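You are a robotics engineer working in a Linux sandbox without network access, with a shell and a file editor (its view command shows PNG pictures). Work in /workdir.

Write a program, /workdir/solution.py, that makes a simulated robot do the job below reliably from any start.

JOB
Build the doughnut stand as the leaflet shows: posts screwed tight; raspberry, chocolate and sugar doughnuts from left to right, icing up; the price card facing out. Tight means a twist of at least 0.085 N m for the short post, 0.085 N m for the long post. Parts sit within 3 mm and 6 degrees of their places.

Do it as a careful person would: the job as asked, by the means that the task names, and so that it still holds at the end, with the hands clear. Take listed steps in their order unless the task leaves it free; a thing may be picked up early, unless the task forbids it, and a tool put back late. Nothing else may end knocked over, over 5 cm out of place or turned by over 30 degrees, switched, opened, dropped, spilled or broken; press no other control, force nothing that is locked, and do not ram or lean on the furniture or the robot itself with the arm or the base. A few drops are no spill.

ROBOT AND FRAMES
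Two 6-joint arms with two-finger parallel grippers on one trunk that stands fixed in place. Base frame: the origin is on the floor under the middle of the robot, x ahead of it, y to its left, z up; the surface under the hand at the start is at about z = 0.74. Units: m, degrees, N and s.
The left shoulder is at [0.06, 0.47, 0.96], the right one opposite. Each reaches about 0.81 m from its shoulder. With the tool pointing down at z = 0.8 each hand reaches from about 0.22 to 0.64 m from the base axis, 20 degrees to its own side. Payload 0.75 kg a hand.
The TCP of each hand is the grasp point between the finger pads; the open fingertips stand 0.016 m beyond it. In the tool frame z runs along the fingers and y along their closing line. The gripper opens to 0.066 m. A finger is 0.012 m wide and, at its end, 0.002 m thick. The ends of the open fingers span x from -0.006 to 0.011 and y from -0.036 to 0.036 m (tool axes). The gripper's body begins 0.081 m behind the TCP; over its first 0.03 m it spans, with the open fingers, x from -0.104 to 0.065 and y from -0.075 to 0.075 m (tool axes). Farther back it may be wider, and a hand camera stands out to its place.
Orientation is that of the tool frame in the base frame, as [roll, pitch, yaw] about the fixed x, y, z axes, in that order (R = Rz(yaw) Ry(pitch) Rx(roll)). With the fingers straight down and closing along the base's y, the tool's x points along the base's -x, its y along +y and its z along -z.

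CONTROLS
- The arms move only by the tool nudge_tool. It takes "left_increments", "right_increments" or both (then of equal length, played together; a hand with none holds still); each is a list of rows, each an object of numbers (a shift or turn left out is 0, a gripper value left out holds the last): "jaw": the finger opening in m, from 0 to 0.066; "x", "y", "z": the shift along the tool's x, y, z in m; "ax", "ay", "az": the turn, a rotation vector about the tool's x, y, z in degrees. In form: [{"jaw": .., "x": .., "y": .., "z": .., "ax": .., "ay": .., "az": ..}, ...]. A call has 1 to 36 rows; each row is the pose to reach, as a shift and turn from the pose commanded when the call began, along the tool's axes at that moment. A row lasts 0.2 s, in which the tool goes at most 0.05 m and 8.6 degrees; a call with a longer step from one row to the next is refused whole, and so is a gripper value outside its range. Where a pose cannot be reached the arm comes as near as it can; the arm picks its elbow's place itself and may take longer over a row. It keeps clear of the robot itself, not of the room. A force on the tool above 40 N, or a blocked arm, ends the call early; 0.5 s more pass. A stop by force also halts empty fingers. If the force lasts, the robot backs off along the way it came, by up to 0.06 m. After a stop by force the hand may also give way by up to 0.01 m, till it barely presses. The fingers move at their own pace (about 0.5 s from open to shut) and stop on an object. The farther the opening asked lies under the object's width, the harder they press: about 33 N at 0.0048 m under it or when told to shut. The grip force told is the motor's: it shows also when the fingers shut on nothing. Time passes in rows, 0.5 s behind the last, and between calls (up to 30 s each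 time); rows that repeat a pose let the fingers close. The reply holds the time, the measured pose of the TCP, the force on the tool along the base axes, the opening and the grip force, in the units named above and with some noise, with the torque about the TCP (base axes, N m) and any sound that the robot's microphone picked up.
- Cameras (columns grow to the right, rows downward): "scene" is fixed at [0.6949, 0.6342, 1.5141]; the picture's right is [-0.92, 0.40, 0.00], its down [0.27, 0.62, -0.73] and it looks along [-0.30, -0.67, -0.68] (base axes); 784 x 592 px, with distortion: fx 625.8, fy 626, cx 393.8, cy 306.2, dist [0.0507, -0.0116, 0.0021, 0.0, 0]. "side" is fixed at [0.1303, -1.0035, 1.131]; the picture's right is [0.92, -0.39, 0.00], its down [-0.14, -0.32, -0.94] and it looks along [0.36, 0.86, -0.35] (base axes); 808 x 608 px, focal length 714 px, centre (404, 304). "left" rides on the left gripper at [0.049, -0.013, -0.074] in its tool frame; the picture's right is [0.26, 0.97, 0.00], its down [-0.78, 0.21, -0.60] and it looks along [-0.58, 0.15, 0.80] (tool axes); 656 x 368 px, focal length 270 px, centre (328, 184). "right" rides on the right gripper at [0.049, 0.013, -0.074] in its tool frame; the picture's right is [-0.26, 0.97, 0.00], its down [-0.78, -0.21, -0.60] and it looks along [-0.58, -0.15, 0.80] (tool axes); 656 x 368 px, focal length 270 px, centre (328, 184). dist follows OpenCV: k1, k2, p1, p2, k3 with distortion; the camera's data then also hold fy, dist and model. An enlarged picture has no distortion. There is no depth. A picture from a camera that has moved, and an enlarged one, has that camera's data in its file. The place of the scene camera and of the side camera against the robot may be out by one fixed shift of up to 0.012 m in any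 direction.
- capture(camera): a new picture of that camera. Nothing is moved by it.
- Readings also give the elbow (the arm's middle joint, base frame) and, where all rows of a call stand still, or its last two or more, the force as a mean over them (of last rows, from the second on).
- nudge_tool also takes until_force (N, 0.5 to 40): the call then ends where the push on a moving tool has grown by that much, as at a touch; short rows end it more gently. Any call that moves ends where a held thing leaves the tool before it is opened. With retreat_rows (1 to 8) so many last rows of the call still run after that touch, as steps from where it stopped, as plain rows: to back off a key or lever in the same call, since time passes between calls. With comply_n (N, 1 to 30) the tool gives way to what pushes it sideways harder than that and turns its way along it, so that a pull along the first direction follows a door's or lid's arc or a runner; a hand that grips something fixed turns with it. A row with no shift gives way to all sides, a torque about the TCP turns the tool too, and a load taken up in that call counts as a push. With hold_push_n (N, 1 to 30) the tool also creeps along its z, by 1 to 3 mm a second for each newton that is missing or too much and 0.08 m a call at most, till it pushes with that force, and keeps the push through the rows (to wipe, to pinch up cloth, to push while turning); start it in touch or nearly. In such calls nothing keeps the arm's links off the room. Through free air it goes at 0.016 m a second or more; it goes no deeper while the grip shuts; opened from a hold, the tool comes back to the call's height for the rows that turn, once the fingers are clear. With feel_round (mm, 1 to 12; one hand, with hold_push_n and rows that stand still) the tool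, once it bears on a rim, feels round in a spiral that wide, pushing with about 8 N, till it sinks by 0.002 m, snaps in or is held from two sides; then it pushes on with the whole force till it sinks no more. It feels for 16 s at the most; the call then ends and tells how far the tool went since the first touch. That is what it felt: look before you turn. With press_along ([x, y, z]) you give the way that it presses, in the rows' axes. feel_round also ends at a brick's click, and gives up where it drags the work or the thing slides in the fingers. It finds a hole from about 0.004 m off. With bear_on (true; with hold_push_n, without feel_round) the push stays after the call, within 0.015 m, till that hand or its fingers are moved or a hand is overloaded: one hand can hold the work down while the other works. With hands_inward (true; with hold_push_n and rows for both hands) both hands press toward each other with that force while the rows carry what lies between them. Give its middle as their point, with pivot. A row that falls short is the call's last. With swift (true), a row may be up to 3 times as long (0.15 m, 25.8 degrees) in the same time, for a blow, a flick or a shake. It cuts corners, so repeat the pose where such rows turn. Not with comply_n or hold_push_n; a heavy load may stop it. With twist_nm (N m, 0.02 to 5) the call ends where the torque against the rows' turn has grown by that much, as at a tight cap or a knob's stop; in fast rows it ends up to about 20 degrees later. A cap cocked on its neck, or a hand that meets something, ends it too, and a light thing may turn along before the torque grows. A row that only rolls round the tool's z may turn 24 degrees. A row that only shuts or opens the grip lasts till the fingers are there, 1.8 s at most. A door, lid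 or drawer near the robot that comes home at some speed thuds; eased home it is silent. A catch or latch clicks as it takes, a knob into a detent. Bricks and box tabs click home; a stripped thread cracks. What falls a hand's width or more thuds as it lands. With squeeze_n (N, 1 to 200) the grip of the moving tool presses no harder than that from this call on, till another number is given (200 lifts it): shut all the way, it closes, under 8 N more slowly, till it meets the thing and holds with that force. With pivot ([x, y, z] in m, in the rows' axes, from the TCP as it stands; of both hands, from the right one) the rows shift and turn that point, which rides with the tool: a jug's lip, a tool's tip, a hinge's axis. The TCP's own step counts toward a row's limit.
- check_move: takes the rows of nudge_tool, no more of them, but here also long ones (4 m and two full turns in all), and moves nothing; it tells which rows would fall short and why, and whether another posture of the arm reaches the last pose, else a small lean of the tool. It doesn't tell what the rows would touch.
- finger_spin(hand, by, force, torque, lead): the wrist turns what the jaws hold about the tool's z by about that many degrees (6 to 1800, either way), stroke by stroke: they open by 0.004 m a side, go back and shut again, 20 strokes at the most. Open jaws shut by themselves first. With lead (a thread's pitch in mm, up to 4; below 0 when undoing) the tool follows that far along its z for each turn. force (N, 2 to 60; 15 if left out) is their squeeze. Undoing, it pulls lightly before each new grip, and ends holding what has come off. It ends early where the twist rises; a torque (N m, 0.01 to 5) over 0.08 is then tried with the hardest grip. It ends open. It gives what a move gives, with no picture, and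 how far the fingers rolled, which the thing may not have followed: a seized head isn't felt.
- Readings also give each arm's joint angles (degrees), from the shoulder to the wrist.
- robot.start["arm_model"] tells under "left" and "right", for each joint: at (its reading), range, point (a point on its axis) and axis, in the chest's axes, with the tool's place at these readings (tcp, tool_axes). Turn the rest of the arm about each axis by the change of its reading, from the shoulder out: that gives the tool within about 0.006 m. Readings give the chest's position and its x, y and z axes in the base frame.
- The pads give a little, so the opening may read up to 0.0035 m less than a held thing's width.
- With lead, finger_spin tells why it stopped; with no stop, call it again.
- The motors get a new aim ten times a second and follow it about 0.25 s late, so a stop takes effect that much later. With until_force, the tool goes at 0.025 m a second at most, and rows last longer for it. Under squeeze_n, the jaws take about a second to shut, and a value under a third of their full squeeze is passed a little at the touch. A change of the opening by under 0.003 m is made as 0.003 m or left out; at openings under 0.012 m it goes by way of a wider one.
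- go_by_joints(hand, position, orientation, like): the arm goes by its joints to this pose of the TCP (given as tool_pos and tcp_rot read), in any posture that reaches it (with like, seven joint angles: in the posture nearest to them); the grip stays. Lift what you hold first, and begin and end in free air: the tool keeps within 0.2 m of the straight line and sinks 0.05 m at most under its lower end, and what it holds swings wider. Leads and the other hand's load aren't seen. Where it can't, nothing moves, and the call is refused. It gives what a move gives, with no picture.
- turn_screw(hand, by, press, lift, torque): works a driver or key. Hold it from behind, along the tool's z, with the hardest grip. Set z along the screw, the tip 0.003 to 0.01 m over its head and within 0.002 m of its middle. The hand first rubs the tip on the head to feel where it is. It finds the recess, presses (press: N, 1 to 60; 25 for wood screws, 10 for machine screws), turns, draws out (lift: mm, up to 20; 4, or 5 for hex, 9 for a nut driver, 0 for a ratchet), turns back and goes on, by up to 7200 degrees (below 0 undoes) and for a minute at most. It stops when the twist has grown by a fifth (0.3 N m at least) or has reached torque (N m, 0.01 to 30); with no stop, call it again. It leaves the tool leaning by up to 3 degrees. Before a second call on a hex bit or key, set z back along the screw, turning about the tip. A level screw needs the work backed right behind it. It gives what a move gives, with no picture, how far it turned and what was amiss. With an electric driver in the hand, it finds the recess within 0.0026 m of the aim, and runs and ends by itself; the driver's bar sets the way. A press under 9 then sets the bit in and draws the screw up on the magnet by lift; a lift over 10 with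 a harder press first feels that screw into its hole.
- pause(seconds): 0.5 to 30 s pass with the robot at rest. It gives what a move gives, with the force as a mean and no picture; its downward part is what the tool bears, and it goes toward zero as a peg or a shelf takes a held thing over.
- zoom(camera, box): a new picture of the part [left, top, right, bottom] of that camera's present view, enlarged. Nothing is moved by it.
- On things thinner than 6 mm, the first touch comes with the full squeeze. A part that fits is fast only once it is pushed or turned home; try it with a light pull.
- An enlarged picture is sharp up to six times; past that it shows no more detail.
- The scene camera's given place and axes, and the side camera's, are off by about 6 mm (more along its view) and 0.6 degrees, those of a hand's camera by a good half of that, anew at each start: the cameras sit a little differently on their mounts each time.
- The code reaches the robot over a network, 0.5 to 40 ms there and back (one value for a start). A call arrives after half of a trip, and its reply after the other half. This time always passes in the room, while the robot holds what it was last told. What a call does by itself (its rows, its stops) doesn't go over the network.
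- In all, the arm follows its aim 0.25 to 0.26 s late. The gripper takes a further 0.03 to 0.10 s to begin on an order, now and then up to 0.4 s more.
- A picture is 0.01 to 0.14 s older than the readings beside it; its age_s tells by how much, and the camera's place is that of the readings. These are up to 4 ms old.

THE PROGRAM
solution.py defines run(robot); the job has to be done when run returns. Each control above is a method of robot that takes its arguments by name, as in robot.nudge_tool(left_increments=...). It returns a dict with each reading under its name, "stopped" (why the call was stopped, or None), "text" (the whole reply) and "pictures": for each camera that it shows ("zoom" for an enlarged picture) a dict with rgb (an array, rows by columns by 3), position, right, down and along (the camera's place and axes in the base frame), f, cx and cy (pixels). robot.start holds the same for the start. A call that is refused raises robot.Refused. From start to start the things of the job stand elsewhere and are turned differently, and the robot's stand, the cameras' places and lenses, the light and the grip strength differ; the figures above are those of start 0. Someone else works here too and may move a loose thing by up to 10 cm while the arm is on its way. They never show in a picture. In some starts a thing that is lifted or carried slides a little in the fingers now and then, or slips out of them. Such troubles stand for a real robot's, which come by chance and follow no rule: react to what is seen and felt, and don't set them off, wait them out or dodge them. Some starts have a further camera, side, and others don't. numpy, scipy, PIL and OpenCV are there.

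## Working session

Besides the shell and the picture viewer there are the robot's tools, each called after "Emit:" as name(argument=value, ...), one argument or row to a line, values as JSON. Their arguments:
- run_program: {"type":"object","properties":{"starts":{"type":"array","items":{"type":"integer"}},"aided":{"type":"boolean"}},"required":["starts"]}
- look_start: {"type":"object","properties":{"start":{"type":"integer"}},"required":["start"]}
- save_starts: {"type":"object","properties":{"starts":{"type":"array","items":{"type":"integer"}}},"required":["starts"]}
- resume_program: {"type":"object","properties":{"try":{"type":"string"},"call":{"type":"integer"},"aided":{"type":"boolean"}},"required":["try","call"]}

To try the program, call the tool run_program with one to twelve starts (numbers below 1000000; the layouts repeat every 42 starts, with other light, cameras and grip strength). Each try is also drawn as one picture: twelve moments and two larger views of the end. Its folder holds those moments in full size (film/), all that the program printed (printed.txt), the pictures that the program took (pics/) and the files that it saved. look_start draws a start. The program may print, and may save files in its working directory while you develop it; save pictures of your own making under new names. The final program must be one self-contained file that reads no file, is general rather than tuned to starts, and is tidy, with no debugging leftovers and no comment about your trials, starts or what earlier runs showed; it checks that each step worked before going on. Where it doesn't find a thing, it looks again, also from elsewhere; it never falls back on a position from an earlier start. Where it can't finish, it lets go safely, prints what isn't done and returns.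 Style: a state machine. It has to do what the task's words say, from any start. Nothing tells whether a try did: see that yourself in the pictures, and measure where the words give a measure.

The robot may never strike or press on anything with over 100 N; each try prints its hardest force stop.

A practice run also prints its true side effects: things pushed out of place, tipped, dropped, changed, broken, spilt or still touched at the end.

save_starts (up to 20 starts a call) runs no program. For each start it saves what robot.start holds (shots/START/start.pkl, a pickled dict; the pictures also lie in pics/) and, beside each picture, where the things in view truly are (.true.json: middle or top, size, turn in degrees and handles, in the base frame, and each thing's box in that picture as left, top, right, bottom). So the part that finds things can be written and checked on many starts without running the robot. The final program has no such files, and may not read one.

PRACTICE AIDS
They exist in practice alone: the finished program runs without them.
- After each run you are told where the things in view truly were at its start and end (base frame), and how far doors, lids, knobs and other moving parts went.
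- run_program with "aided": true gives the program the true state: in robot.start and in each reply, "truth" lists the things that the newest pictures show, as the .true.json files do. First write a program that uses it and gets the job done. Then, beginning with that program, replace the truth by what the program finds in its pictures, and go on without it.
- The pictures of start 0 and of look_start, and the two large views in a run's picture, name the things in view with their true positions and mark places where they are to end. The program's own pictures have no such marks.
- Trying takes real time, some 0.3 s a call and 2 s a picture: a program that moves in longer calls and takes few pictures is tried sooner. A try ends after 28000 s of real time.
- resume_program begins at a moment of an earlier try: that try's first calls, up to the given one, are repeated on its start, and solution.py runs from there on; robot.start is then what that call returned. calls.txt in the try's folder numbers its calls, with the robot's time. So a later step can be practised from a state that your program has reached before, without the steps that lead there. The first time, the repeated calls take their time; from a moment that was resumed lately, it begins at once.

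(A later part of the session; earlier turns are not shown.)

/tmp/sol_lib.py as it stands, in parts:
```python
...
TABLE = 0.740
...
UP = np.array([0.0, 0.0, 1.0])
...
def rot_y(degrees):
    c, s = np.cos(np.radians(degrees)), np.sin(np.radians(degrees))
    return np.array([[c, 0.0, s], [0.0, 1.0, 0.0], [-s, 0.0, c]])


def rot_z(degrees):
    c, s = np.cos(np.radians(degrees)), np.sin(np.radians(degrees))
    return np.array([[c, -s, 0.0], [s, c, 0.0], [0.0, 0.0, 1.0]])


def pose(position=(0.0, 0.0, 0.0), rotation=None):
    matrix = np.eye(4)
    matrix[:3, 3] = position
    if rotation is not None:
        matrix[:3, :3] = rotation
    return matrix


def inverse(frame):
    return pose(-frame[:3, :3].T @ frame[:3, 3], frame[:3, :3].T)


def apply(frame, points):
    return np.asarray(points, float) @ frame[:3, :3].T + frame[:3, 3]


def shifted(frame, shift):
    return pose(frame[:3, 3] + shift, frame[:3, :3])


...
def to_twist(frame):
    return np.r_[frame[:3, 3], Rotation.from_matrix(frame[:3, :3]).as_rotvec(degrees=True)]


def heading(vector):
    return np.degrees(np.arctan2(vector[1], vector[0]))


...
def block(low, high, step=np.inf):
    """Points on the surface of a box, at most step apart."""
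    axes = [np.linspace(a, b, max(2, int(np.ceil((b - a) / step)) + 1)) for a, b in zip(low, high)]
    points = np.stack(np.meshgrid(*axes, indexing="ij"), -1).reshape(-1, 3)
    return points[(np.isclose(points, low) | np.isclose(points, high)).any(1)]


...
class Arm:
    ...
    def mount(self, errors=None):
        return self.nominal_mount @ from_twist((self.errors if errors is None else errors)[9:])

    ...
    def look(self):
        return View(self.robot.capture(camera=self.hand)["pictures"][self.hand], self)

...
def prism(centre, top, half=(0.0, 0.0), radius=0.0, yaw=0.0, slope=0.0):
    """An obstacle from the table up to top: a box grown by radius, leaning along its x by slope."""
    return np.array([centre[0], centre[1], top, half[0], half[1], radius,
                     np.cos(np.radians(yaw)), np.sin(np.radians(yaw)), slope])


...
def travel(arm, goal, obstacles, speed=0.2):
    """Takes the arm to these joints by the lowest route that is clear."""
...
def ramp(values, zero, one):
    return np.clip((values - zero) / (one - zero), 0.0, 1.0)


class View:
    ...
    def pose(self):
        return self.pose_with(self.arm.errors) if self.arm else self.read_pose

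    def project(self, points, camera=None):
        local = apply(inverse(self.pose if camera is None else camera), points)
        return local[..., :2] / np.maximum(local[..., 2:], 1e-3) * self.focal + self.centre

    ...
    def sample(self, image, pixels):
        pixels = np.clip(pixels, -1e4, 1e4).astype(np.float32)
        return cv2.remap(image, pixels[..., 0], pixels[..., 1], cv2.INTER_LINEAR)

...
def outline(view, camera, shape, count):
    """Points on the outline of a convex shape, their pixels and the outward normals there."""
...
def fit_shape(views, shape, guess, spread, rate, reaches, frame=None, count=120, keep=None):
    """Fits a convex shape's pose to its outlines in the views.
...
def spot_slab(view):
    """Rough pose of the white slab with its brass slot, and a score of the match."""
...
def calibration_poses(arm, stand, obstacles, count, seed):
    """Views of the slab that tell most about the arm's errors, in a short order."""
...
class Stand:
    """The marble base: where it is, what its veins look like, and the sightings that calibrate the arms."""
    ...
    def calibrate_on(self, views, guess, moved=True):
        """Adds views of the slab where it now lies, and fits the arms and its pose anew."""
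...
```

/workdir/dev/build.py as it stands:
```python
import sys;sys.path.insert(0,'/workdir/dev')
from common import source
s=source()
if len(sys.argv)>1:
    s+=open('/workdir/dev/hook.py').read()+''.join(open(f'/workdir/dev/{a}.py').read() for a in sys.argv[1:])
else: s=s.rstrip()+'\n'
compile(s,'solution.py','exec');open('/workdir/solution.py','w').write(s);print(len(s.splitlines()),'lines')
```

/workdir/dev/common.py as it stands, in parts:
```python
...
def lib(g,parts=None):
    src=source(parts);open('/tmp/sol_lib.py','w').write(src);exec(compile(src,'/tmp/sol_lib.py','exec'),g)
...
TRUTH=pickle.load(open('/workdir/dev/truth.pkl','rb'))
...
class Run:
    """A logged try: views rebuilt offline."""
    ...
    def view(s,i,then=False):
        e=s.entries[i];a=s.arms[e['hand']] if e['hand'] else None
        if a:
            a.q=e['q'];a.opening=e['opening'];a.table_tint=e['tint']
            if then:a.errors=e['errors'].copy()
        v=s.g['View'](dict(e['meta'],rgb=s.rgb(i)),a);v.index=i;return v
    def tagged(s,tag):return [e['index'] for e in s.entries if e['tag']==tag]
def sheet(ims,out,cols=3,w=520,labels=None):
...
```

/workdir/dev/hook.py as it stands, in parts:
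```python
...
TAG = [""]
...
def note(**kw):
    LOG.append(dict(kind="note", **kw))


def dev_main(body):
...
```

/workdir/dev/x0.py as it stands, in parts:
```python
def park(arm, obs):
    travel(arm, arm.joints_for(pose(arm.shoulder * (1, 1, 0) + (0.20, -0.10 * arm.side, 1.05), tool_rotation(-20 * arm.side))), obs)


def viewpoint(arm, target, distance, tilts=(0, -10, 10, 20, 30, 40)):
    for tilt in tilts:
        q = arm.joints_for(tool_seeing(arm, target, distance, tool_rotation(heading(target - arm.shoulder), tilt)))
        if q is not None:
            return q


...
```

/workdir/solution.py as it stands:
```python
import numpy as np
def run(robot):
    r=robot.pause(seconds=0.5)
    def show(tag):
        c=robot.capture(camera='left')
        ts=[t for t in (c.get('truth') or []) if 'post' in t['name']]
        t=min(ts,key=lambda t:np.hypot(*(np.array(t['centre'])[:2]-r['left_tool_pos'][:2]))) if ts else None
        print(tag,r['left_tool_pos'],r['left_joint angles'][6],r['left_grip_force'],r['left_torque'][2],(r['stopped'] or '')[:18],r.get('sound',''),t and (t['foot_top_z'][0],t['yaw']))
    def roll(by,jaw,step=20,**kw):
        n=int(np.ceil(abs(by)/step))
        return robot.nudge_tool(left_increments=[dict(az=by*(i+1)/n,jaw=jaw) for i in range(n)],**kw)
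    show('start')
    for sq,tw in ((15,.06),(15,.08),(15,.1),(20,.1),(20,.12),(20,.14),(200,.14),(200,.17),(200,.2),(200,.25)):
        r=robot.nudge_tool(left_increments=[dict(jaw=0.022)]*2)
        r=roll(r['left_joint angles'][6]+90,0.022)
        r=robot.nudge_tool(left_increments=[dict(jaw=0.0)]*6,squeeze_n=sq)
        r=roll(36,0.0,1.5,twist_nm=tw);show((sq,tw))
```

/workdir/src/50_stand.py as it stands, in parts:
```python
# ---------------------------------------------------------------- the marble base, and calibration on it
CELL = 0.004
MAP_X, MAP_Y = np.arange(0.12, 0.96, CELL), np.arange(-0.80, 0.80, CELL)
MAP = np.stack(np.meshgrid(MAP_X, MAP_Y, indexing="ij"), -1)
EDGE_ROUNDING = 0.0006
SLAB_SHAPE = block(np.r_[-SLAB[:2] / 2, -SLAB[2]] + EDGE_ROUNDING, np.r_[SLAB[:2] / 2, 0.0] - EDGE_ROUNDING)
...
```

View /workdir/out/b.png

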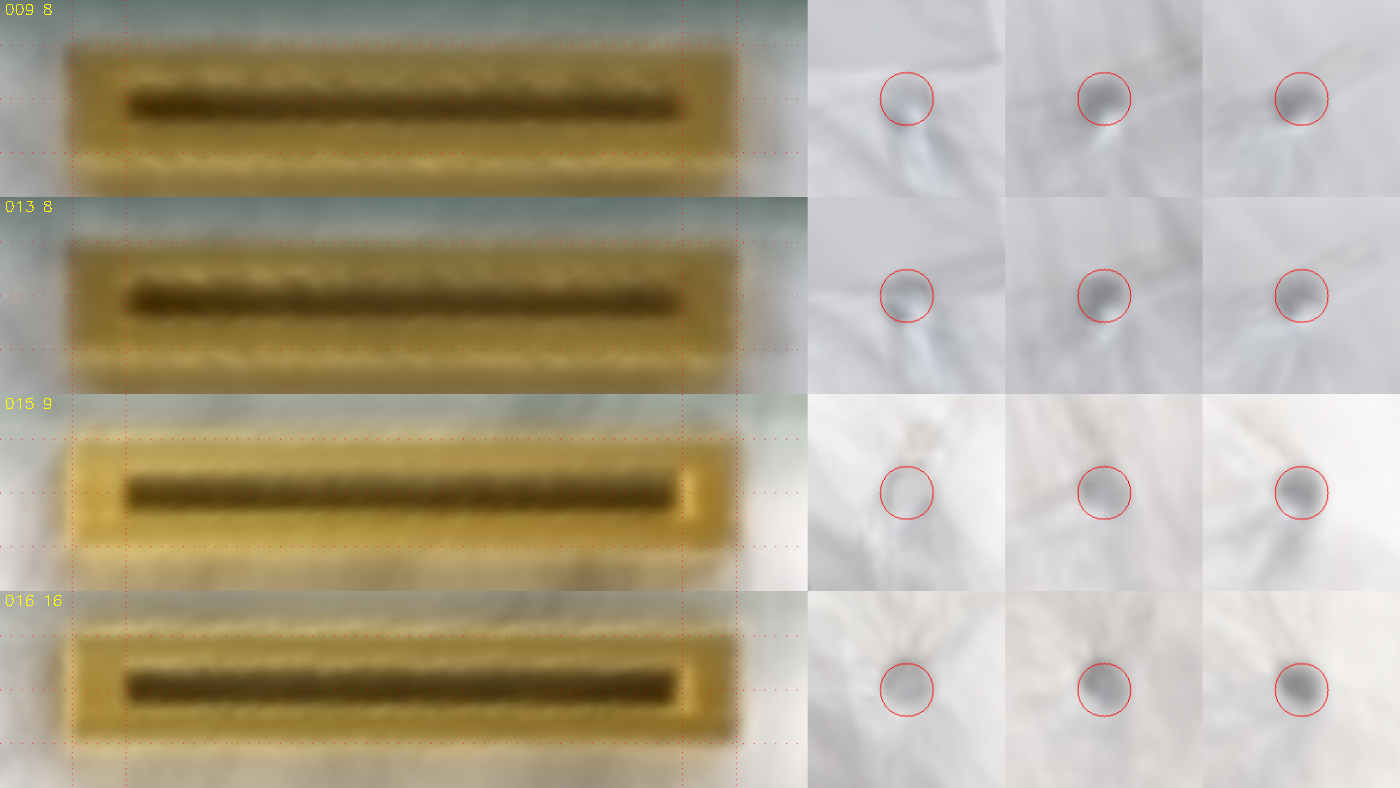

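```bash
cd /workdir/dev; cat > t9.py <<'E'
from common import *
lib(globals())
r=Run('016',globals());L=r.arms['left']
S=block((-0.03,-0.0015,0),(0.03,0.0015,0.046))
def rate_card(v):
    body=ramp(v.light,0.95,0.75)*(1-v.table)*(1-v.tray)*ramp(v.red-v.blue,0.25,0.15)
    k=int(v.focal/40)|1
    return cv2.morphologyEx(body,cv2.MORPH_CLOSE,np.ones((k,k),np.uint8)),1-body
def mm(T):return to_twist(T)*[1e3,1e3,1e3,1,1,1]
def draw(v,cam,T,Z=3):
    im=cv2.resize(v.rgb,None,fx=Z,fy=Z,interpolation=cv2.INTER_CUBIC);_,px,_=outline(v,inverse(T)@cam,S,150)
    for q in px:cv2.circle(im,tuple(int(x) for x in (q+.5)*Z),1,(255,0,0),-1)
    x,y=((px.mean(0))*Z).astype(int);x=np.clip(x,300,im.shape[1]-300);y=np.clip(y-100,350,im.shape[0]-350);return im[y-350:y+350,x-300:x+300]
ims=[]
C=pose((.398,.327,.752),rot_z(-99));vs=[r.view(i) for i in (57,58,59,60,61,62)]
for sel in ((0,2,4),(1,3,5),(1,3),(3,5),(3,),(5,)):
    T,s=fit_shape([vs[k] for k in sel],S,C,(0.01,0.01,0.003,4,1,5),rate_card,(0.008,0.004,0.002,0.001),keep=lambda p:p[:,2]>0.014);print(sel,mm(inverse(C)@T),round(s,2))
    if sel==(1,3,5):ims+=[draw(vs[k],vs[k].pose,T,2) for k in (3,5)]
H=pose((0.00177,0,0.0455),rot_y(180))
for i in (63,64,65,66):
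    v=r.view(i);T,s=fit_shape([v],S,H,(0.003,0.002,0.001,3,3,2),rate_card,(0.003,0.0015,0.001),frame=lambda v:L.mount());print(i,T[:3,3]*1e3,mm(inverse(H)@T)[3:],round(s,2))
    if i in(64,66):ims.append(draw(v,L.mount(),T))
sheet(ims,'a.png',4,400)
E
python3 t9.py
```

```text
(0, 2, 4) [ 2.12  4.7   1.24  4.22  0.03 -0.06] 0.9
(1, 3, 5) [2.1  4.24 1.24 3.55 0.3  0.24] 0.92
(1, 3) [2.09 3.11 0.6  1.5  0.41 0.34] 0.91
(3, 5) [  3.02   8.59 -22.87   4.84   0.79  -0.02] 0.7
(3,) [-0.57 -5.64 -0.25  0.73 -0.   -0.06] 0.46
(5,) [ 1.03  6.48 -0.53  6.14  0.05  0.07] 0.86
63 [ 1.09  3.04 45.55] [ 3.51 -2.65 -0.1 ] 0.67
64 [ 1.1   2.18 45.49] [ 2.94 -2.72 -1.09] 0.69
65 [ 5.23 -2.11 45.53] [-2.7   1.47  0.34] 0.87
66 [ 5.91 -2.08 45.51] [-2.56  2.29  0.26] 0.8
```

View /workdir/out/a.png

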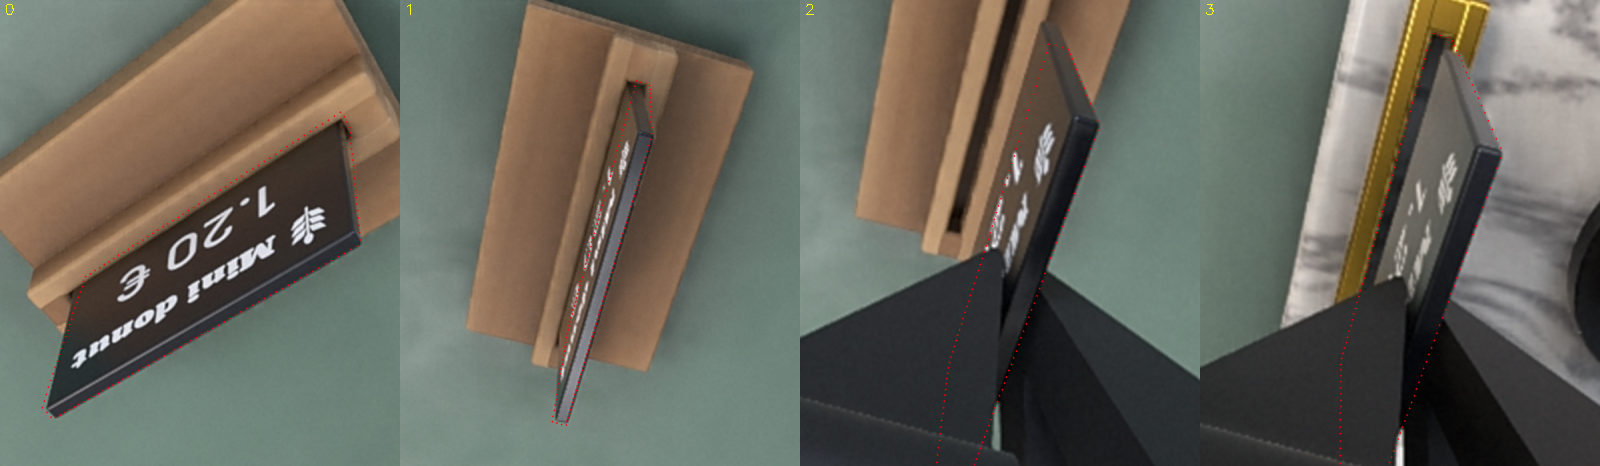

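```bash
cd /workdir
cat > dev/x1.py <<'E'


def body(robot):
    arms = {h: Arm(robot, h) for h in ("left", "right")}
    obs = [prism((0.5, 0), 0.86, (2, 2)), prism((0.61 + 0.5, 0), 1.05, (0.5, 1), slope=0.3)]
    park(arms["right"], obs)
    stand, B = Stand(arms), None
    for h, a in arms.items():
        TAG[0] = "survey"; views = []
        for x, y in ((0.33, 0.55), (0.50, 0.58), (0.66, 0.52), (0.68, 0.28), (0.50, 0.32), (0.33, 0.28), (0.33, 0.02), (0.50, 0.04), (0.66, 0.02)):
            travel(a, viewpoint(a, np.array([x, -y * a.side, TABLE]), 0.38, (-10, 0, 10, 20, 30, 40)), obs)
            views.append(a.look())
        if B is None:
            B, sc = max((spot_slab(v) for v in views[-5:]), key=lambda f: f[1])
        TAG[0] = "cal"; views = []
        for q in calibration_poses(a, B, obs, 8, 0):
            travel(a, q, obs); views.append(a.look())
        print(h, "misfit %.2f" % stand.calibrate_on(views, B, h == 'left'), len(stand.sightings), stand.pose[:2, 3] * 1e3, round(heading(stand.pose[:3, 0]), 1))
        B = stand.pose
        note(what="stand", pose=stand.pose, veins=stand.veins, errors={k: v.errors for k, v in arms.items()})
        park(a, obs)
    a.look(); arms["left"].look()


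run = dev_main(body)
E
python3 dev/build.py x0 x1
```

```text
970 lines
```

Emit:
run_program(
  starts=[18,23,1,13,2,12,19,28],
)

```text
start 18: the program ran to its end; ended at 149 s after 78 calls; force stops 0; side effects: none; picture: runs/020_start18/film.png
truly, at the start (base frame, m): marble stand base middle [0.588, 0.048, 0.762], turned 93.0 degrees; price card middle [0.287, 0.319, 0.775], turned -71.0 degrees; slate disc middle [0.356, 0.463, 0.744], turned 131.0 degrees; mini raspberry doughnut middle [0.393, -0.252, 0.756], turned 95.0 degrees; mini raspberry doughnut middle [0.562, -0.238, 0.756], turned 162.0 degrees; mini raspberry doughnut middle [0.313, -0.489, 0.75], turned -76.0 degrees; slate disc middle [0.312, 0.065, 0.744], turned 80.0 degrees; mini chocolate doughnut middle [0.3, -0.231, 0.756], turned 71.0 degrees; mini chocolate doughnut middle [0.47, -0.16, 0.756], turned 3.0 degrees; mini chocolate doughnut middle [0.485, -0.33, 0.756], turned 70.0 degrees; mini chocolate doughnut middle [0.385, -0.167, 0.756], turned 137.0 degrees; slate disc middle [0.435, -0.006, 0.744], turned 148.0 degrees; mini sugar doughnut middle [0.373, -0.35, 0.756], turned 27.0 degrees; mini sugar doughnut middle [0.601, -0.321, 0.756], turned 126.0 degrees; mini sugar doughnut middle [0.477, -0.245, 0.756], turned -22.0 degrees; short post middle [0.541, 0.346, 0.79], turned -127.0 degrees
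truly, at the end (base frame, m): marble stand base middle [0.588, 0.048, 0.762], turned 93.0 degrees; price card middle [0.287, 0.319, 0.775], turned -71.0 degrees; slate disc middle [0.356, 0.463, 0.744], turned 131.0 degrees; mini raspberry doughnut middle [0.393, -0.252, 0.756], turned 95.0 degrees; mini raspberry doughnut middle [0.562, -0.238, 0.756], turned 162.0 degrees; mini raspberry doughnut middle [0.313, -0.489, 0.75], turned -76.0 degrees; slate disc middle [0.312, 0.065, 0.744], turned 80.0 degrees; mini chocolate doughnut middle [0.3, -0.231, 0.756], turned 71.0 degrees; mini chocolate doughnut middle [0.47, -0.16, 0.756], turned 3.0 degrees; mini chocolate doughnut middle [0.485, -0.33, 0.756], turned 70.0 degrees; mini chocolate doughnut middle [0.385, -0.167, 0.756], turned 137.0 degrees; slate disc middle [0.435, -0.006, 0.744], turned 148.0 degrees; mini sugar doughnut middle [0.373, -0.35, 0.756], turned 27.0 degrees; mini sugar doughnut middle [0.601, -0.321, 0.756], turned 126.0 degrees; mini sugar doughnut middle [0.477, -0.245, 0.756], turned -22.0 degrees; short post middle [0.541, 0.346, 0.79], turned -127.0 degrees
left misfit 0.85 8 [585.34  50.48] 93.1
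right misfit 0.71 16 [585.67  51.51] 93.0
calls 78 t 149.3 views 36 cpu 12

start 23: the program ran to its end; ended at 142 s after 76 calls; force stops 0; side effects: none; picture: runs/020_start23/film.png
truly, at the start (base frame, m): marble stand base middle [0.525, 0.038, 0.762], turned 177.0 degrees; price card middle [0.361, 0.221, 0.775], turned -80.0 degrees; slate disc middle [0.374, 0.386, 0.744], turned 157.0 degrees; mini raspberry doughnut middle [0.449, -0.355, 0.756], turned 85.0 degrees; mini raspberry doughnut middle [0.746, -0.316, 0.75], turned -33.0 degrees; mini raspberry doughnut middle [0.322, -0.51, 0.75], turned -129.0 degrees; slate disc middle [0.456, 0.237, 0.744], turned 3.0 degrees; mini chocolate doughnut middle [0.365, -0.347, 0.756], turned -74.0 degrees; mini chocolate doughnut middle [0.542, -0.278, 0.756], turned -7.0 degrees; mini chocolate doughnut middle [0.526, -0.447, 0.756], turned 60.0 degrees; mini chocolate doughnut middle [0.457, -0.27, 0.756], turned 127.0 degrees; slate disc middle [0.454, -0.114, 0.744], turned -69.0 degrees; mini sugar doughnut middle [0.441, -0.44, 0.756], turned -166.0 degrees; mini sugar doughnut middle [0.743, -0.451, 0.75], turned -40.0 degrees; mini sugar doughnut middle [0.577, -0.364, 0.756], turned -43.0 degrees; short post middle [0.599, 0.261, 0.79], turned -122.0 degrees
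truly, at the end (base frame, m): marble stand base middle [0.525, 0.038, 0.762], turned 177.0 degrees; price card middle [0.361, 0.221, 0.775], turned -80.0 degrees; slate disc middle [0.374, 0.386, 0.744], turned 157.0 degrees; mini raspberry doughnut middle [0.449, -0.355, 0.756], turned 85.0 degrees; mini raspberry doughnut middle [0.746, -0.316, 0.75], turned -33.0 degrees; mini raspberry doughnut middle [0.322, -0.51, 0.75], turned -129.0 degrees; slate disc middle [0.456, 0.237, 0.744], turned 3.0 degrees; mini chocolate doughnut middle [0.365, -0.347, 0.756], turned -74.0 degrees; mini chocolate doughnut middle [0.542, -0.278, 0.756], turned -7.0 degrees; mini chocolate doughnut middle [0.526, -0.447, 0.756], turned 60.0 degrees; mini chocolate doughnut middle [0.457, -0.27, 0.756], turned 127.0 degrees; slate disc middle [0.454, -0.114, 0.744], turned -69.0 degrees; mini sugar doughnut middle [0.441, -0.44, 0.756], turned -166.0 degrees; mini sugar doughnut middle [0.743, -0.451, 0.75], turned -40.0 degrees; mini sugar doughnut middle [0.577, -0.364, 0.756], turned -43.0 degrees; short post middle [0.599, 0.261, 0.79], turned -122.0 degrees
left misfit 1.23 8 [529.14  49.84] 178.0
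right misfit 1.14 16 [522.53  41.22] 177.2
calls 76 t 142.0 views 36 cpu 12

start 1: the program ran to its end; ended at 149 s after 79 calls; force stops 0; side effects: none; picture: runs/020_start1/film.png
truly, at the start (base frame, m): marble stand base middle [0.503, 0.043, 0.762], turned 23.0 degrees; price card middle [0.327, 0.292, 0.775], turned -88.0 degrees; slate disc middle [0.625, 0.501, 0.744], turned 104.0 degrees; mini raspberry doughnut middle [0.463, -0.232, 0.756], turned 83.0 degrees; mini raspberry doughnut middle [0.631, -0.254, 0.756], turned 150.0 degrees; mini raspberry doughnut middle [0.316, -0.388, 0.75], turned -130.0 degrees; slate disc middle [0.452, 0.312, 0.744], turned -10.0 degrees; mini chocolate doughnut middle [0.36, -0.23, 0.756], turned 58.0 degrees; mini chocolate doughnut middle [0.593, -0.148, 0.756], turned 17.0 degrees; mini chocolate doughnut middle [0.536, -0.327, 0.756], turned 58.0 degrees; mini chocolate doughnut middle [0.474, -0.148, 0.756], turned 125.0 degrees; slate disc middle [0.491, 0.494, 0.744], turned 158.0 degrees; mini sugar doughnut middle [0.426, -0.363, 0.755], turned -155.0 degrees; mini sugar doughnut middle [0.747, -0.386, 0.75], turned -167.0 degrees; mini sugar doughnut middle [0.547, -0.243, 0.756], turned -34.0 degrees; short post middle [0.632, 0.339, 0.79], turned -99.0 degrees
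truly, at the end (base frame, m): marble stand base middle [0.503, 0.043, 0.762], turned 23.0 degrees; price card middle [0.327, 0.292, 0.775], turned -88.0 degrees; slate disc middle [0.625, 0.501, 0.744], turned 104.0 degrees; mini raspberry doughnut middle [0.463, -0.232, 0.756], turned 83.0 degrees; mini raspberry doughnut middle [0.631, -0.254, 0.756], turned 150.0 degrees; mini raspberry doughnut middle [0.316, -0.388, 0.75], turned -130.0 degrees; slate disc middle [0.452, 0.312, 0.744], turned -10.0 degrees; mini chocolate doughnut middle [0.36, -0.23, 0.756], turned 58.0 degrees; mini chocolate doughnut middle [0.593, -0.148, 0.756], turned 17.0 degrees; mini chocolate doughnut middle [0.536, -0.327, 0.756], turned 58.0 degrees; mini chocolate doughnut middle [0.474, -0.148, 0.756], turned 125.0 degrees; slate disc middle [0.491, 0.494, 0.744], turned 158.0 degrees; mini sugar doughnut middle [0.426, -0.363, 0.755], turned -155.0 degrees; mini sugar doughnut middle [0.747, -0.386, 0.75], turned -167.0 degrees; mini sugar doughnut middle [0.547, -0.243, 0.756], turned -34.0 degrees; short post middle [0.632, 0.339, 0.79], turned -99.0 degrees
left misfit 1.28 8 [506.24  40.02] 23.0
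right misfit 1.07 16 [506.59  40.84] 23.1
calls 79 t 148.8 views 36 cpu 12

start 13: the program ran to its end; ended at 148 s after 78 calls; force stops 0; side effects: none; picture: runs/020_start13/film.png
truly, at the start (base frame, m): marble stand base middle [0.356, 0.068, 0.762], turned -75.0 degrees; price card middle [0.297, 0.378, 0.775], turned -70.0 degrees; slate disc middle [0.42, 0.302, 0.744], turned 117.0 degrees; mini raspberry doughnut middle [0.433, -0.242, 0.756], turned 91.0 degrees; mini raspberry doughnut middle [0.657, -0.228, 0.754], turned 167.0 degrees; mini raspberry doughnut middle [0.338, -0.367, 0.756], turned 134.0 degrees; slate disc middle [0.408, 0.42, 0.744], turned -113.0 degrees; mini chocolate doughnut middle [0.348, -0.243, 0.756], turned -68.0 degrees; mini chocolate doughnut middle [0.516, -0.156, 0.756], turned -1.0 degrees; mini chocolate doughnut middle [0.519, -0.326, 0.756], turned 66.0 degrees; mini chocolate doughnut middle [0.431, -0.157, 0.756], turned 133.0 degrees; slate disc middle [0.623, 0.057, 0.744], turned -148.0 degrees; mini sugar doughnut middle [0.434, -0.327, 0.756], turned -160.0 degrees; mini sugar doughnut middle [0.735, -0.211, 0.75], turned -92.0 degrees; mini sugar doughnut middle [0.518, -0.241, 0.756], turned -26.0 degrees; short post middle [0.603, 0.253, 0.79], turned -127.0 degrees
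truly, at the end (base frame, m): marble stand base middle [0.356, 0.068, 0.762], turned -75.0 degrees; price card middle [0.297, 0.378, 0.775], turned -70.0 degrees; slate disc middle [0.42, 0.302, 0.744], turned 117.0 degrees; mini raspberry doughnut middle [0.433, -0.242, 0.756], turned 91.0 degrees; mini raspberry doughnut middle [0.657, -0.228, 0.754], turned 167.0 degrees; mini raspberry doughnut middle [0.338, -0.367, 0.756], turned 134.0 degrees; slate disc middle [0.408, 0.42, 0.744], turned -113.0 degrees; mini chocolate doughnut middle [0.348, -0.243, 0.756], turned -68.0 degrees; mini chocolate doughnut middle [0.516, -0.156, 0.756], turned -1.0 degrees; mini chocolate doughnut middle [0.519, -0.326, 0.756], turned 66.0 degrees; mini chocolate doughnut middle [0.431, -0.157, 0.756], turned 133.0 degrees; slate disc middle [0.623, 0.057, 0.744], turned -148.0 degrees; mini sugar doughnut middle [0.434, -0.327, 0.756], turned -160.0 degrees; mini sugar doughnut middle [0.735, -0.211, 0.75], turned -92.0 degrees; mini sugar doughnut middle [0.518, -0.241, 0.756], turned -26.0 degrees; short post middle [0.603, 0.253, 0.79], turned -127.0 degrees
left misfit 1.21 8 [354.84  62.51] -75.4
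right misfit 1.09 16 [356.52  64.61] -75.3
calls 78 t 147.5 views 36 cpu 12

start 2: the program ran to its end; ended at 163 s after 80 calls; force stops 0; side effects: none; picture: runs/020_start2/film.png
truly, at the start (base frame, m): marble stand base middle [0.555, -0.068, 0.762], turned 82.0 degrees; price card middle [0.289, 0.238, 0.775], turned -103.0 degrees; slate disc middle [0.336, 0.082, 0.744], turned -154.0 degrees; mini raspberry doughnut middle [0.402, -0.399, 0.756], turned 85.0 degrees; mini raspberry doughnut middle [0.607, -0.439, 0.756], turned 170.0 degrees; mini raspberry doughnut middle [0.292, -0.539, 0.753], turned -75.0 degrees; slate disc middle [0.456, 0.287, 0.744], turned -85.0 degrees; mini chocolate doughnut middle [0.318, -0.392, 0.756], turned -74.0 degrees; mini chocolate doughnut middle [0.494, -0.321, 0.756], turned -7.0 degrees; mini chocolate doughnut middle [0.48, -0.491, 0.756], turned 60.0 degrees; mini chocolate doughnut middle [0.409, -0.314, 0.756], turned 127.0 degrees; slate disc middle [0.415, 0.396, 0.744], turned -167.0 degrees; mini sugar doughnut middle [0.394, -0.527, 0.756], turned -79.0 degrees; mini sugar doughnut middle [0.587, -0.543, 0.756], turned 42.0 degrees; mini sugar doughnut middle [0.487, -0.406, 0.756], turned -32.0 degrees; short post middle [0.621, 0.241, 0.79], turned -101.0 degrees
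truly, at the end (base frame, m): marble stand base middle [0.555, -0.068, 0.762], turned 82.0 degrees; price card middle [0.289, 0.238, 0.775], turned -103.0 degrees; slate disc middle [0.336, 0.082, 0.744], turned -154.0 degrees; mini raspberry doughnut middle [0.402, -0.399, 0.756], turned 85.0 degrees; mini raspberry doughnut middle [0.607, -0.439, 0.756], turned 170.0 degrees; mini raspberry doughnut middle [0.292, -0.539, 0.753], turned -75.0 degrees; slate disc middle [0.456, 0.287, 0.744], turned -85.0 degrees; mini chocolate doughnut middle [0.318, -0.392, 0.756], turned -74.0 degrees; mini chocolate doughnut middle [0.494, -0.321, 0.756], turned -7.0 degrees; mini chocolate doughnut middle [0.48, -0.491, 0.756], turned 60.0 degrees; mini chocolate doughnut middle [0.409, -0.314, 0.756], turned 127.0 degrees; slate disc middle [0.415, 0.396, 0.744], turned -167.0 degrees; mini sugar doughnut middle [0.394, -0.527, 0.756], turned -79.0 degrees; mini sugar doughnut middle [0.587, -0.543, 0.756], turned 42.0 degrees; mini sugar doughnut middle [0.487, -0.406, 0.756], turned -32.0 degrees; short post middle [0.621, 0.241, 0.79], turned -101.0 degrees
left misfit 1.04 8 [546.1  -72.99] 81.3
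right misfit 0.80 16 [554.07 -65.75] 82.1
calls 80 t 163.1 views 36 cpu 12

start 12: the program ran to its end; ended at 170 s after 80 calls; force stops 0; side effects: none; picture: runs/020_start12/film.png
truly, at the start (base frame, m): marble stand base middle [0.474, 0.026, 0.762], turned 93.0 degrees; price card middle [0.361, 0.228, 0.775], turned -99.0 degrees; slate disc middle [0.349, 0.076, 0.744], turned -79.0 degrees; mini raspberry doughnut middle [0.47, -0.322, 0.756], turned 102.0 degrees; mini raspberry doughnut middle [0.649, -0.254, 0.756], turned -104.0 degrees; mini raspberry doughnut middle [0.342, -0.499, 0.75], turned 170.0 degrees; slate disc middle [0.663, -0.086, 0.744], turned -143.0 degrees; mini chocolate doughnut middle [0.387, -0.34, 0.756], turned -57.0 degrees; mini chocolate doughnut middle [0.535, -0.22, 0.756], turned 10.0 degrees; mini chocolate doughnut middle [0.572, -0.386, 0.756], turned 77.0 degrees; mini chocolate doughnut middle [0.452, -0.239, 0.756], turned 144.0 degrees; slate disc middle [0.692, 0.301, 0.744], turned -41.0 degrees; mini sugar doughnut middle [0.489, -0.405, 0.756], turned -149.0 degrees; mini sugar doughnut middle [0.693, -0.412, 0.754], turned -95.0 degrees; mini sugar doughnut middle [0.553, -0.303, 0.756], turned -15.0 degrees; short post middle [0.553, 0.281, 0.79], turned -123.0 degrees
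truly, at the end (base frame, m): marble stand base middle [0.474, 0.026, 0.762], turned 93.0 degrees; price card middle [0.361, 0.228, 0.775], turned -99.0 degrees; slate disc middle [0.349, 0.076, 0.744], turned -79.0 degrees; mini raspberry doughnut middle [0.47, -0.322, 0.756], turned 102.0 degrees; mini raspberry doughnut middle [0.649, -0.254, 0.756], turned -104.0 degrees; mini raspberry doughnut middle [0.342, -0.499, 0.75], turned 170.0 degrees; slate disc middle [0.663, -0.086, 0.744], turned -143.0 degrees; mini chocolate doughnut middle [0.387, -0.34, 0.756], turned -57.0 degrees; mini chocolate doughnut middle [0.535, -0.22, 0.756], turned 10.0 degrees; mini chocolate doughnut middle [0.572, -0.386, 0.756], turned 77.0 degrees; mini chocolate doughnut middle [0.452, -0.239, 0.756], turned 144.0 degrees; slate disc middle [0.692, 0.301, 0.744], turned -41.0 degrees; mini sugar doughnut middle [0.489, -0.405, 0.756], turned -149.0 degrees; mini sugar doughnut middle [0.693, -0.412, 0.754], turned -95.0 degrees; mini sugar doughnut middle [0.553, -0.303, 0.756], turned -15.0 degrees; short post middle [0.553, 0.281, 0.79], turned -123.0 degrees
left misfit 0.99 8 [468.01  19.86] 93.0
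right misfit 1.38 16 [473.95  24.94] 93.8
calls 80 t 170.2 views 36 cpu 12

start 19: the program ran to its end; ended at 153 s after 79 calls; force stops 0; side effects: none; picture: runs/020_start19/film.png
truly, at the start (base frame, m): marble stand base middle [0.503, -0.072, 0.762], turned 40.0 degrees; price card middle [0.305, 0.234, 0.775], turned -96.0 degrees; slate disc middle [0.309, 0.093, 0.744], turned 10.0 degrees; mini raspberry doughnut middle [0.397, -0.372, 0.756], turned 96.0 degrees; mini raspberry doughnut middle [0.614, -0.332, 0.755], turned -109.0 degrees; mini raspberry doughnut middle [0.281, -0.503, 0.755], turned 174.0 degrees; slate disc middle [0.274, 0.003, 0.744], turned 57.0 degrees; mini chocolate doughnut middle [0.312, -0.381, 0.756], turned -63.0 degrees; mini chocolate doughnut middle [0.472, -0.279, 0.756], turned 4.0 degrees; mini chocolate doughnut middle [0.49, -0.448, 0.756], turned 71.0 degrees; mini chocolate doughnut middle [0.388, -0.288, 0.756], turned 138.0 degrees; slate disc middle [0.446, 0.241, 0.744], turned 62.0 degrees; mini sugar doughnut middle [0.406, -0.457, 0.756], turned -155.0 degrees; mini sugar doughnut middle [0.607, -0.44, 0.756], turned -23.0 degrees; mini sugar doughnut middle [0.485, -0.351, 0.756], turned 179.0 degrees; short post middle [0.618, 0.22, 0.79], turned -98.0 degrees
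truly, at the end (base frame, m): marble stand base middle [0.503, -0.072, 0.762], turned 40.0 degrees; price card middle [0.305, 0.234, 0.775], turned -96.0 degrees; slate disc middle [0.309, 0.093, 0.744], turned 10.0 degrees; mini raspberry doughnut middle [0.397, -0.372, 0.756], turned 96.0 degrees; mini raspberry doughnut middle [0.614, -0.332, 0.755], turned -109.0 degrees; mini raspberry doughnut middle [0.281, -0.503, 0.755], turned 174.0 degrees; slate disc middle [0.274, 0.003, 0.744], turned 57.0 degrees; mini chocolate doughnut middle [0.312, -0.381, 0.756], turned -63.0 degrees; mini chocolate doughnut middle [0.472, -0.279, 0.756], turned 4.0 degrees; mini chocolate doughnut middle [0.49, -0.448, 0.756], turned 71.0 degrees; mini chocolate doughnut middle [0.388, -0.288, 0.756], turned 138.0 degrees; slate disc middle [0.446, 0.241, 0.744], turned 62.0 degrees; mini sugar doughnut middle [0.406, -0.457, 0.756], turned -155.0 degrees; mini sugar doughnut middle [0.607, -0.44, 0.756], turned -23.0 degrees; mini sugar doughnut middle [0.485, -0.351, 0.756], turned 179.0 degrees; short post middle [0.618, 0.22, 0.79], turned -98.0 degrees
left misfit 1.37 8 [507.11 -74.69] 39.9
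right misfit 1.25 16 [505.29 -74.6 ] 39.6
calls 79 t 153.0 views 36 cpu 12

start 28: the program ran to its end; ended at 137 s after 76 calls; force stops 0; side effects: none; picture: runs/020_start28/film.png
truly, at the start (base frame, m): marble stand base middle [0.56, 0.061, 0.762], turned -7.0 degrees; price card middle [0.48, 0.293, 0.775], turned -75.0 degrees; slate disc middle [0.595, 0.517, 0.744], turned -58.0 degrees; mini raspberry doughnut middle [0.446, -0.263, 0.756], turned 96.0 degrees; mini raspberry doughnut middle [0.63, -0.219, 0.756], turned 134.0 degrees; mini raspberry doughnut middle [0.354, -0.397, 0.756], turned -121.0 degrees; slate disc middle [0.48, 0.473, 0.744], turned -96.0 degrees; mini chocolate doughnut middle [0.343, -0.277, 0.756], turned 14.0 degrees; mini chocolate doughnut middle [0.522, -0.17, 0.756], turned 4.0 degrees; mini chocolate doughnut middle [0.539, -0.34, 0.756], turned 71.0 degrees; mini chocolate doughnut middle [0.437, -0.179, 0.756], turned 138.0 degrees; slate disc middle [0.39, 0.203, 0.744], turned 8.0 degrees; mini sugar doughnut middle [0.461, -0.397, 0.755], turned 89.0 degrees; mini sugar doughnut middle [0.716, -0.379, 0.75], turned -144.0 degrees; mini sugar doughnut middle [0.53, -0.255, 0.756], turned -21.0 degrees; short post middle [0.591, 0.309, 0.79], turned -88.0 degrees
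truly, at the end (base frame, m): marble stand base middle [0.56, 0.061, 0.762], turned -7.0 degrees; price card middle [0.48, 0.293, 0.775], turned -75.0 degrees; slate disc middle [0.595, 0.517, 0.744], turned -58.0 degrees; mini raspberry doughnut middle [0.446, -0.263, 0.756], turned 96.0 degrees; mini raspberry doughnut middle [0.63, -0.219, 0.756], turned 134.0 degrees; mini raspberry doughnut middle [0.354, -0.397, 0.756], turned -121.0 degrees; slate disc middle [0.48, 0.473, 0.744], turned -96.0 degrees; mini chocolate doughnut middle [0.343, -0.277, 0.756], turned 14.0 degrees; mini chocolate doughnut middle [0.522, -0.17, 0.756], turned 4.0 degrees; mini chocolate doughnut middle [0.539, -0.34, 0.756], turned 71.0 degrees; mini chocolate doughnut middle [0.437, -0.179, 0.756], turned 138.0 degrees; slate disc middle [0.39, 0.203, 0.744], turned 8.0 degrees; mini sugar doughnut middle [0.461, -0.397, 0.755], turned 89.0 degrees; mini sugar doughnut middle [0.716, -0.379, 0.75], turned -144.0 degrees; mini sugar doughnut middle [0.53, -0.255, 0.756], turned -21.0 degrees; short post middle [0.591, 0.309, 0.79], turned -88.0 degrees
left misfit 0.95 7 [562.07  60.02] -7.2
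right misfit 0.87 14 [561.75  60.2 ] -7.3
calls 76 t 136.8 views 36 cpu 13
```

```bash
cd /workdir
cat > src/45_atlas.py <<'E'
# ---------------------------------------------------------------- the table seen from above
CELL = 0.004
MAP_X, MAP_Y = np.arange(0.12, 0.96, CELL), np.arange(-0.80, 0.80, CELL)
MAP = np.stack(np.meshgrid(MAP_X, MAP_Y, indexing="ij"), -1)


class Atlas:
    """Views laid over one another on a map of the table."""

    def __init__(self, views):
        self.views, self.layouts = views, {}

    def layout(self, height):
        """For each view the pixels of the map's cells at this height, and how well it sees them."""
        if height not in self.layouts:
            points = np.concatenate([MAP, np.full(MAP.shape[:2] + (1,), height)], -1)
            self.layouts[height] = []
            for view in self.views:
                camera = view.pose
                pixels, rays = view.project(points, camera), points - camera[:3, 3]
                distance = np.linalg.norm(rays, axis=-1)
                steepness = -rays[..., 2] / distance
                weight = view.sample(view.open, pixels) * ramp(steepness, 0.35, 0.9) / (distance + 0.1) ** 2
                self.layouts[height].append((pixels, weight.astype(np.float32)))
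        return self.layouts[height]

    def coverage(self, height):
        return sum(weight for _, weight in self.layout(height))

    def layer(self, rate, height):
        """The mean of a rating over the views, for things at this height."""
        total = sum(view.sample(rate(view).astype(np.float32), pixels) * weight
                    for view, (pixels, weight) in zip(self.views, self.layout(height)))
        return total / (self.coverage(height) + 1e-3)


E
python3 - <<'E'
import re
s=open('/workdir/src/50_stand.py').read()
s=s.replace('''CELL = 0.004
MAP_X, MAP_Y = np.arange(0.12, 0.96, CELL), np.arange(-0.80, 0.80, CELL)
MAP = np.stack(np.meshgrid(MAP_X, MAP_Y, indexing="ij"), -1)
''','')
open('/workdir/src/50_stand.py','w').write(s)
E
cd dev; cat > t10.py <<'E'
from common import *
lib(globals())
ims=[]
for n in sys.argv[1:]:
    r=Run(f'020_start{n}',globals()) if 0 else Run(f'/workdir/runs/020_start{n}',globals())
    A=Atlas([r.view(i) for i in r.tagged('survey')+r.tagged('cal')])
    rgb=lambda h:np.dstack([A.layer(lambda v:v.smooth[...,c],h) for c in range(3)]).astype(np.uint8)[::-1,::-1]
    g=A.layer(lambda v:np.maximum(v.table,v.tray),TABLE+.002)[::-1,::-1]
    w=A.layer(lambda v:v.warm,0.815)[::-1,::-1]
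    ims+=[rgb(0.76),np.dstack([w,g,A.layer(lambda v:v.dark,0.749)[::-1,::-1]])*255]
sheet([i.astype(np.uint8) for i in ims],'a.png',2,800)
E
python3 t10.py 18 23
```

```text
(no output)
```

View /workdir/out/a.png

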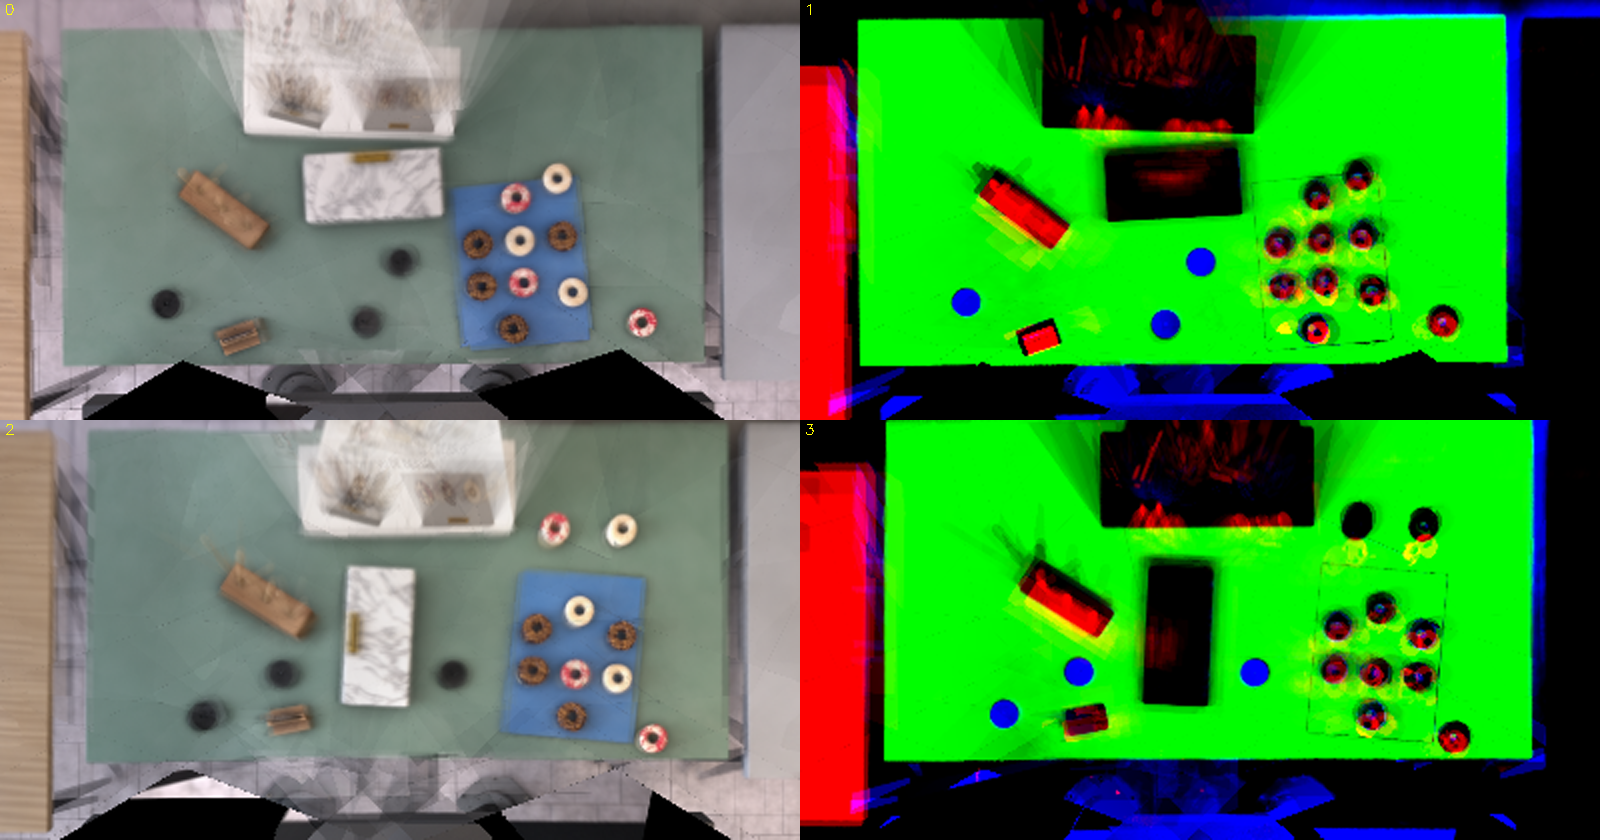

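```bash
cd /workdir/dev; cat > t11.py <<'E'
from common import *
lib(globals())
def get(n,name):return [t for t in TRUTH[n] if name in t['name']]
ims=[];lab=[]
def slab_img(vs,F,a,b,ra,rb,c=0.0005,fn=np.median):
    A,B=np.meshgrid(np.arange(*ra,c),np.arange(*rb,c)[::-1]);P=apply(F,A[...,None]*np.array(a)+B[...,None]*np.array(b))
    st=[];
    for v in vs:
        px=v.project(P);w=v.sample(v.open,px)>0.99
        st.append(np.where(w[...,None],v.sample(v.rgb,px).astype(np.float32),np.nan))
    import warnings;warnings.simplefilter('ignore')
    im=np.nan_to_num(np.nanmean(st,0)).astype(np.uint8).copy()
    im[np.abs((A/0.01+.5)%1-.5)+np.abs((B/0.01+.5)%1-.5)<0.06]=(255,0,0)
    im[(np.abs((A/0.05+.5)%1-.5)<0.015)&(np.abs((B/0.05+.5)%1-.5)<0.015)]=(0,255,255)
    return im
for n in (18,28):
    r=Run(f'/workdir/runs/020_start{n}',globals());vs=[r.view(i) for i in r.tagged('survey')+r.tagged('cal')]
    p=get(n,'post')[0];F=pose((*p['centre'][:2],TABLE),rot_z(p['yaw']));near=[v for v in vs if np.linalg.norm(v.pose[:3,3]-F[:3,3])<0.42]
    ims+=[slab_img(near,F,(1,0,0),(0,0,1),(-.1,.1),(-.005,.125)),slab_img(near,shifted(F,.03*UP),(1,0,0),(0,1,0),(-.1,.1),(-.065,.065))]
    p=get(n,'card')[0];F=pose((*p['centre'][:2],TABLE),rot_z(p['yaw']));near=[v for v in vs if np.linalg.norm(v.pose[:3,3]-F[:3,3])<0.42]
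    ims+=[slab_img(near,shifted(F,.012*UP),(1,0,0),(0,1,0),(-.1,.1),(-.065,.065))]
sheet(ims,'a.png',3,530)
E
python3 t11.py
```

```text
(no output)
```

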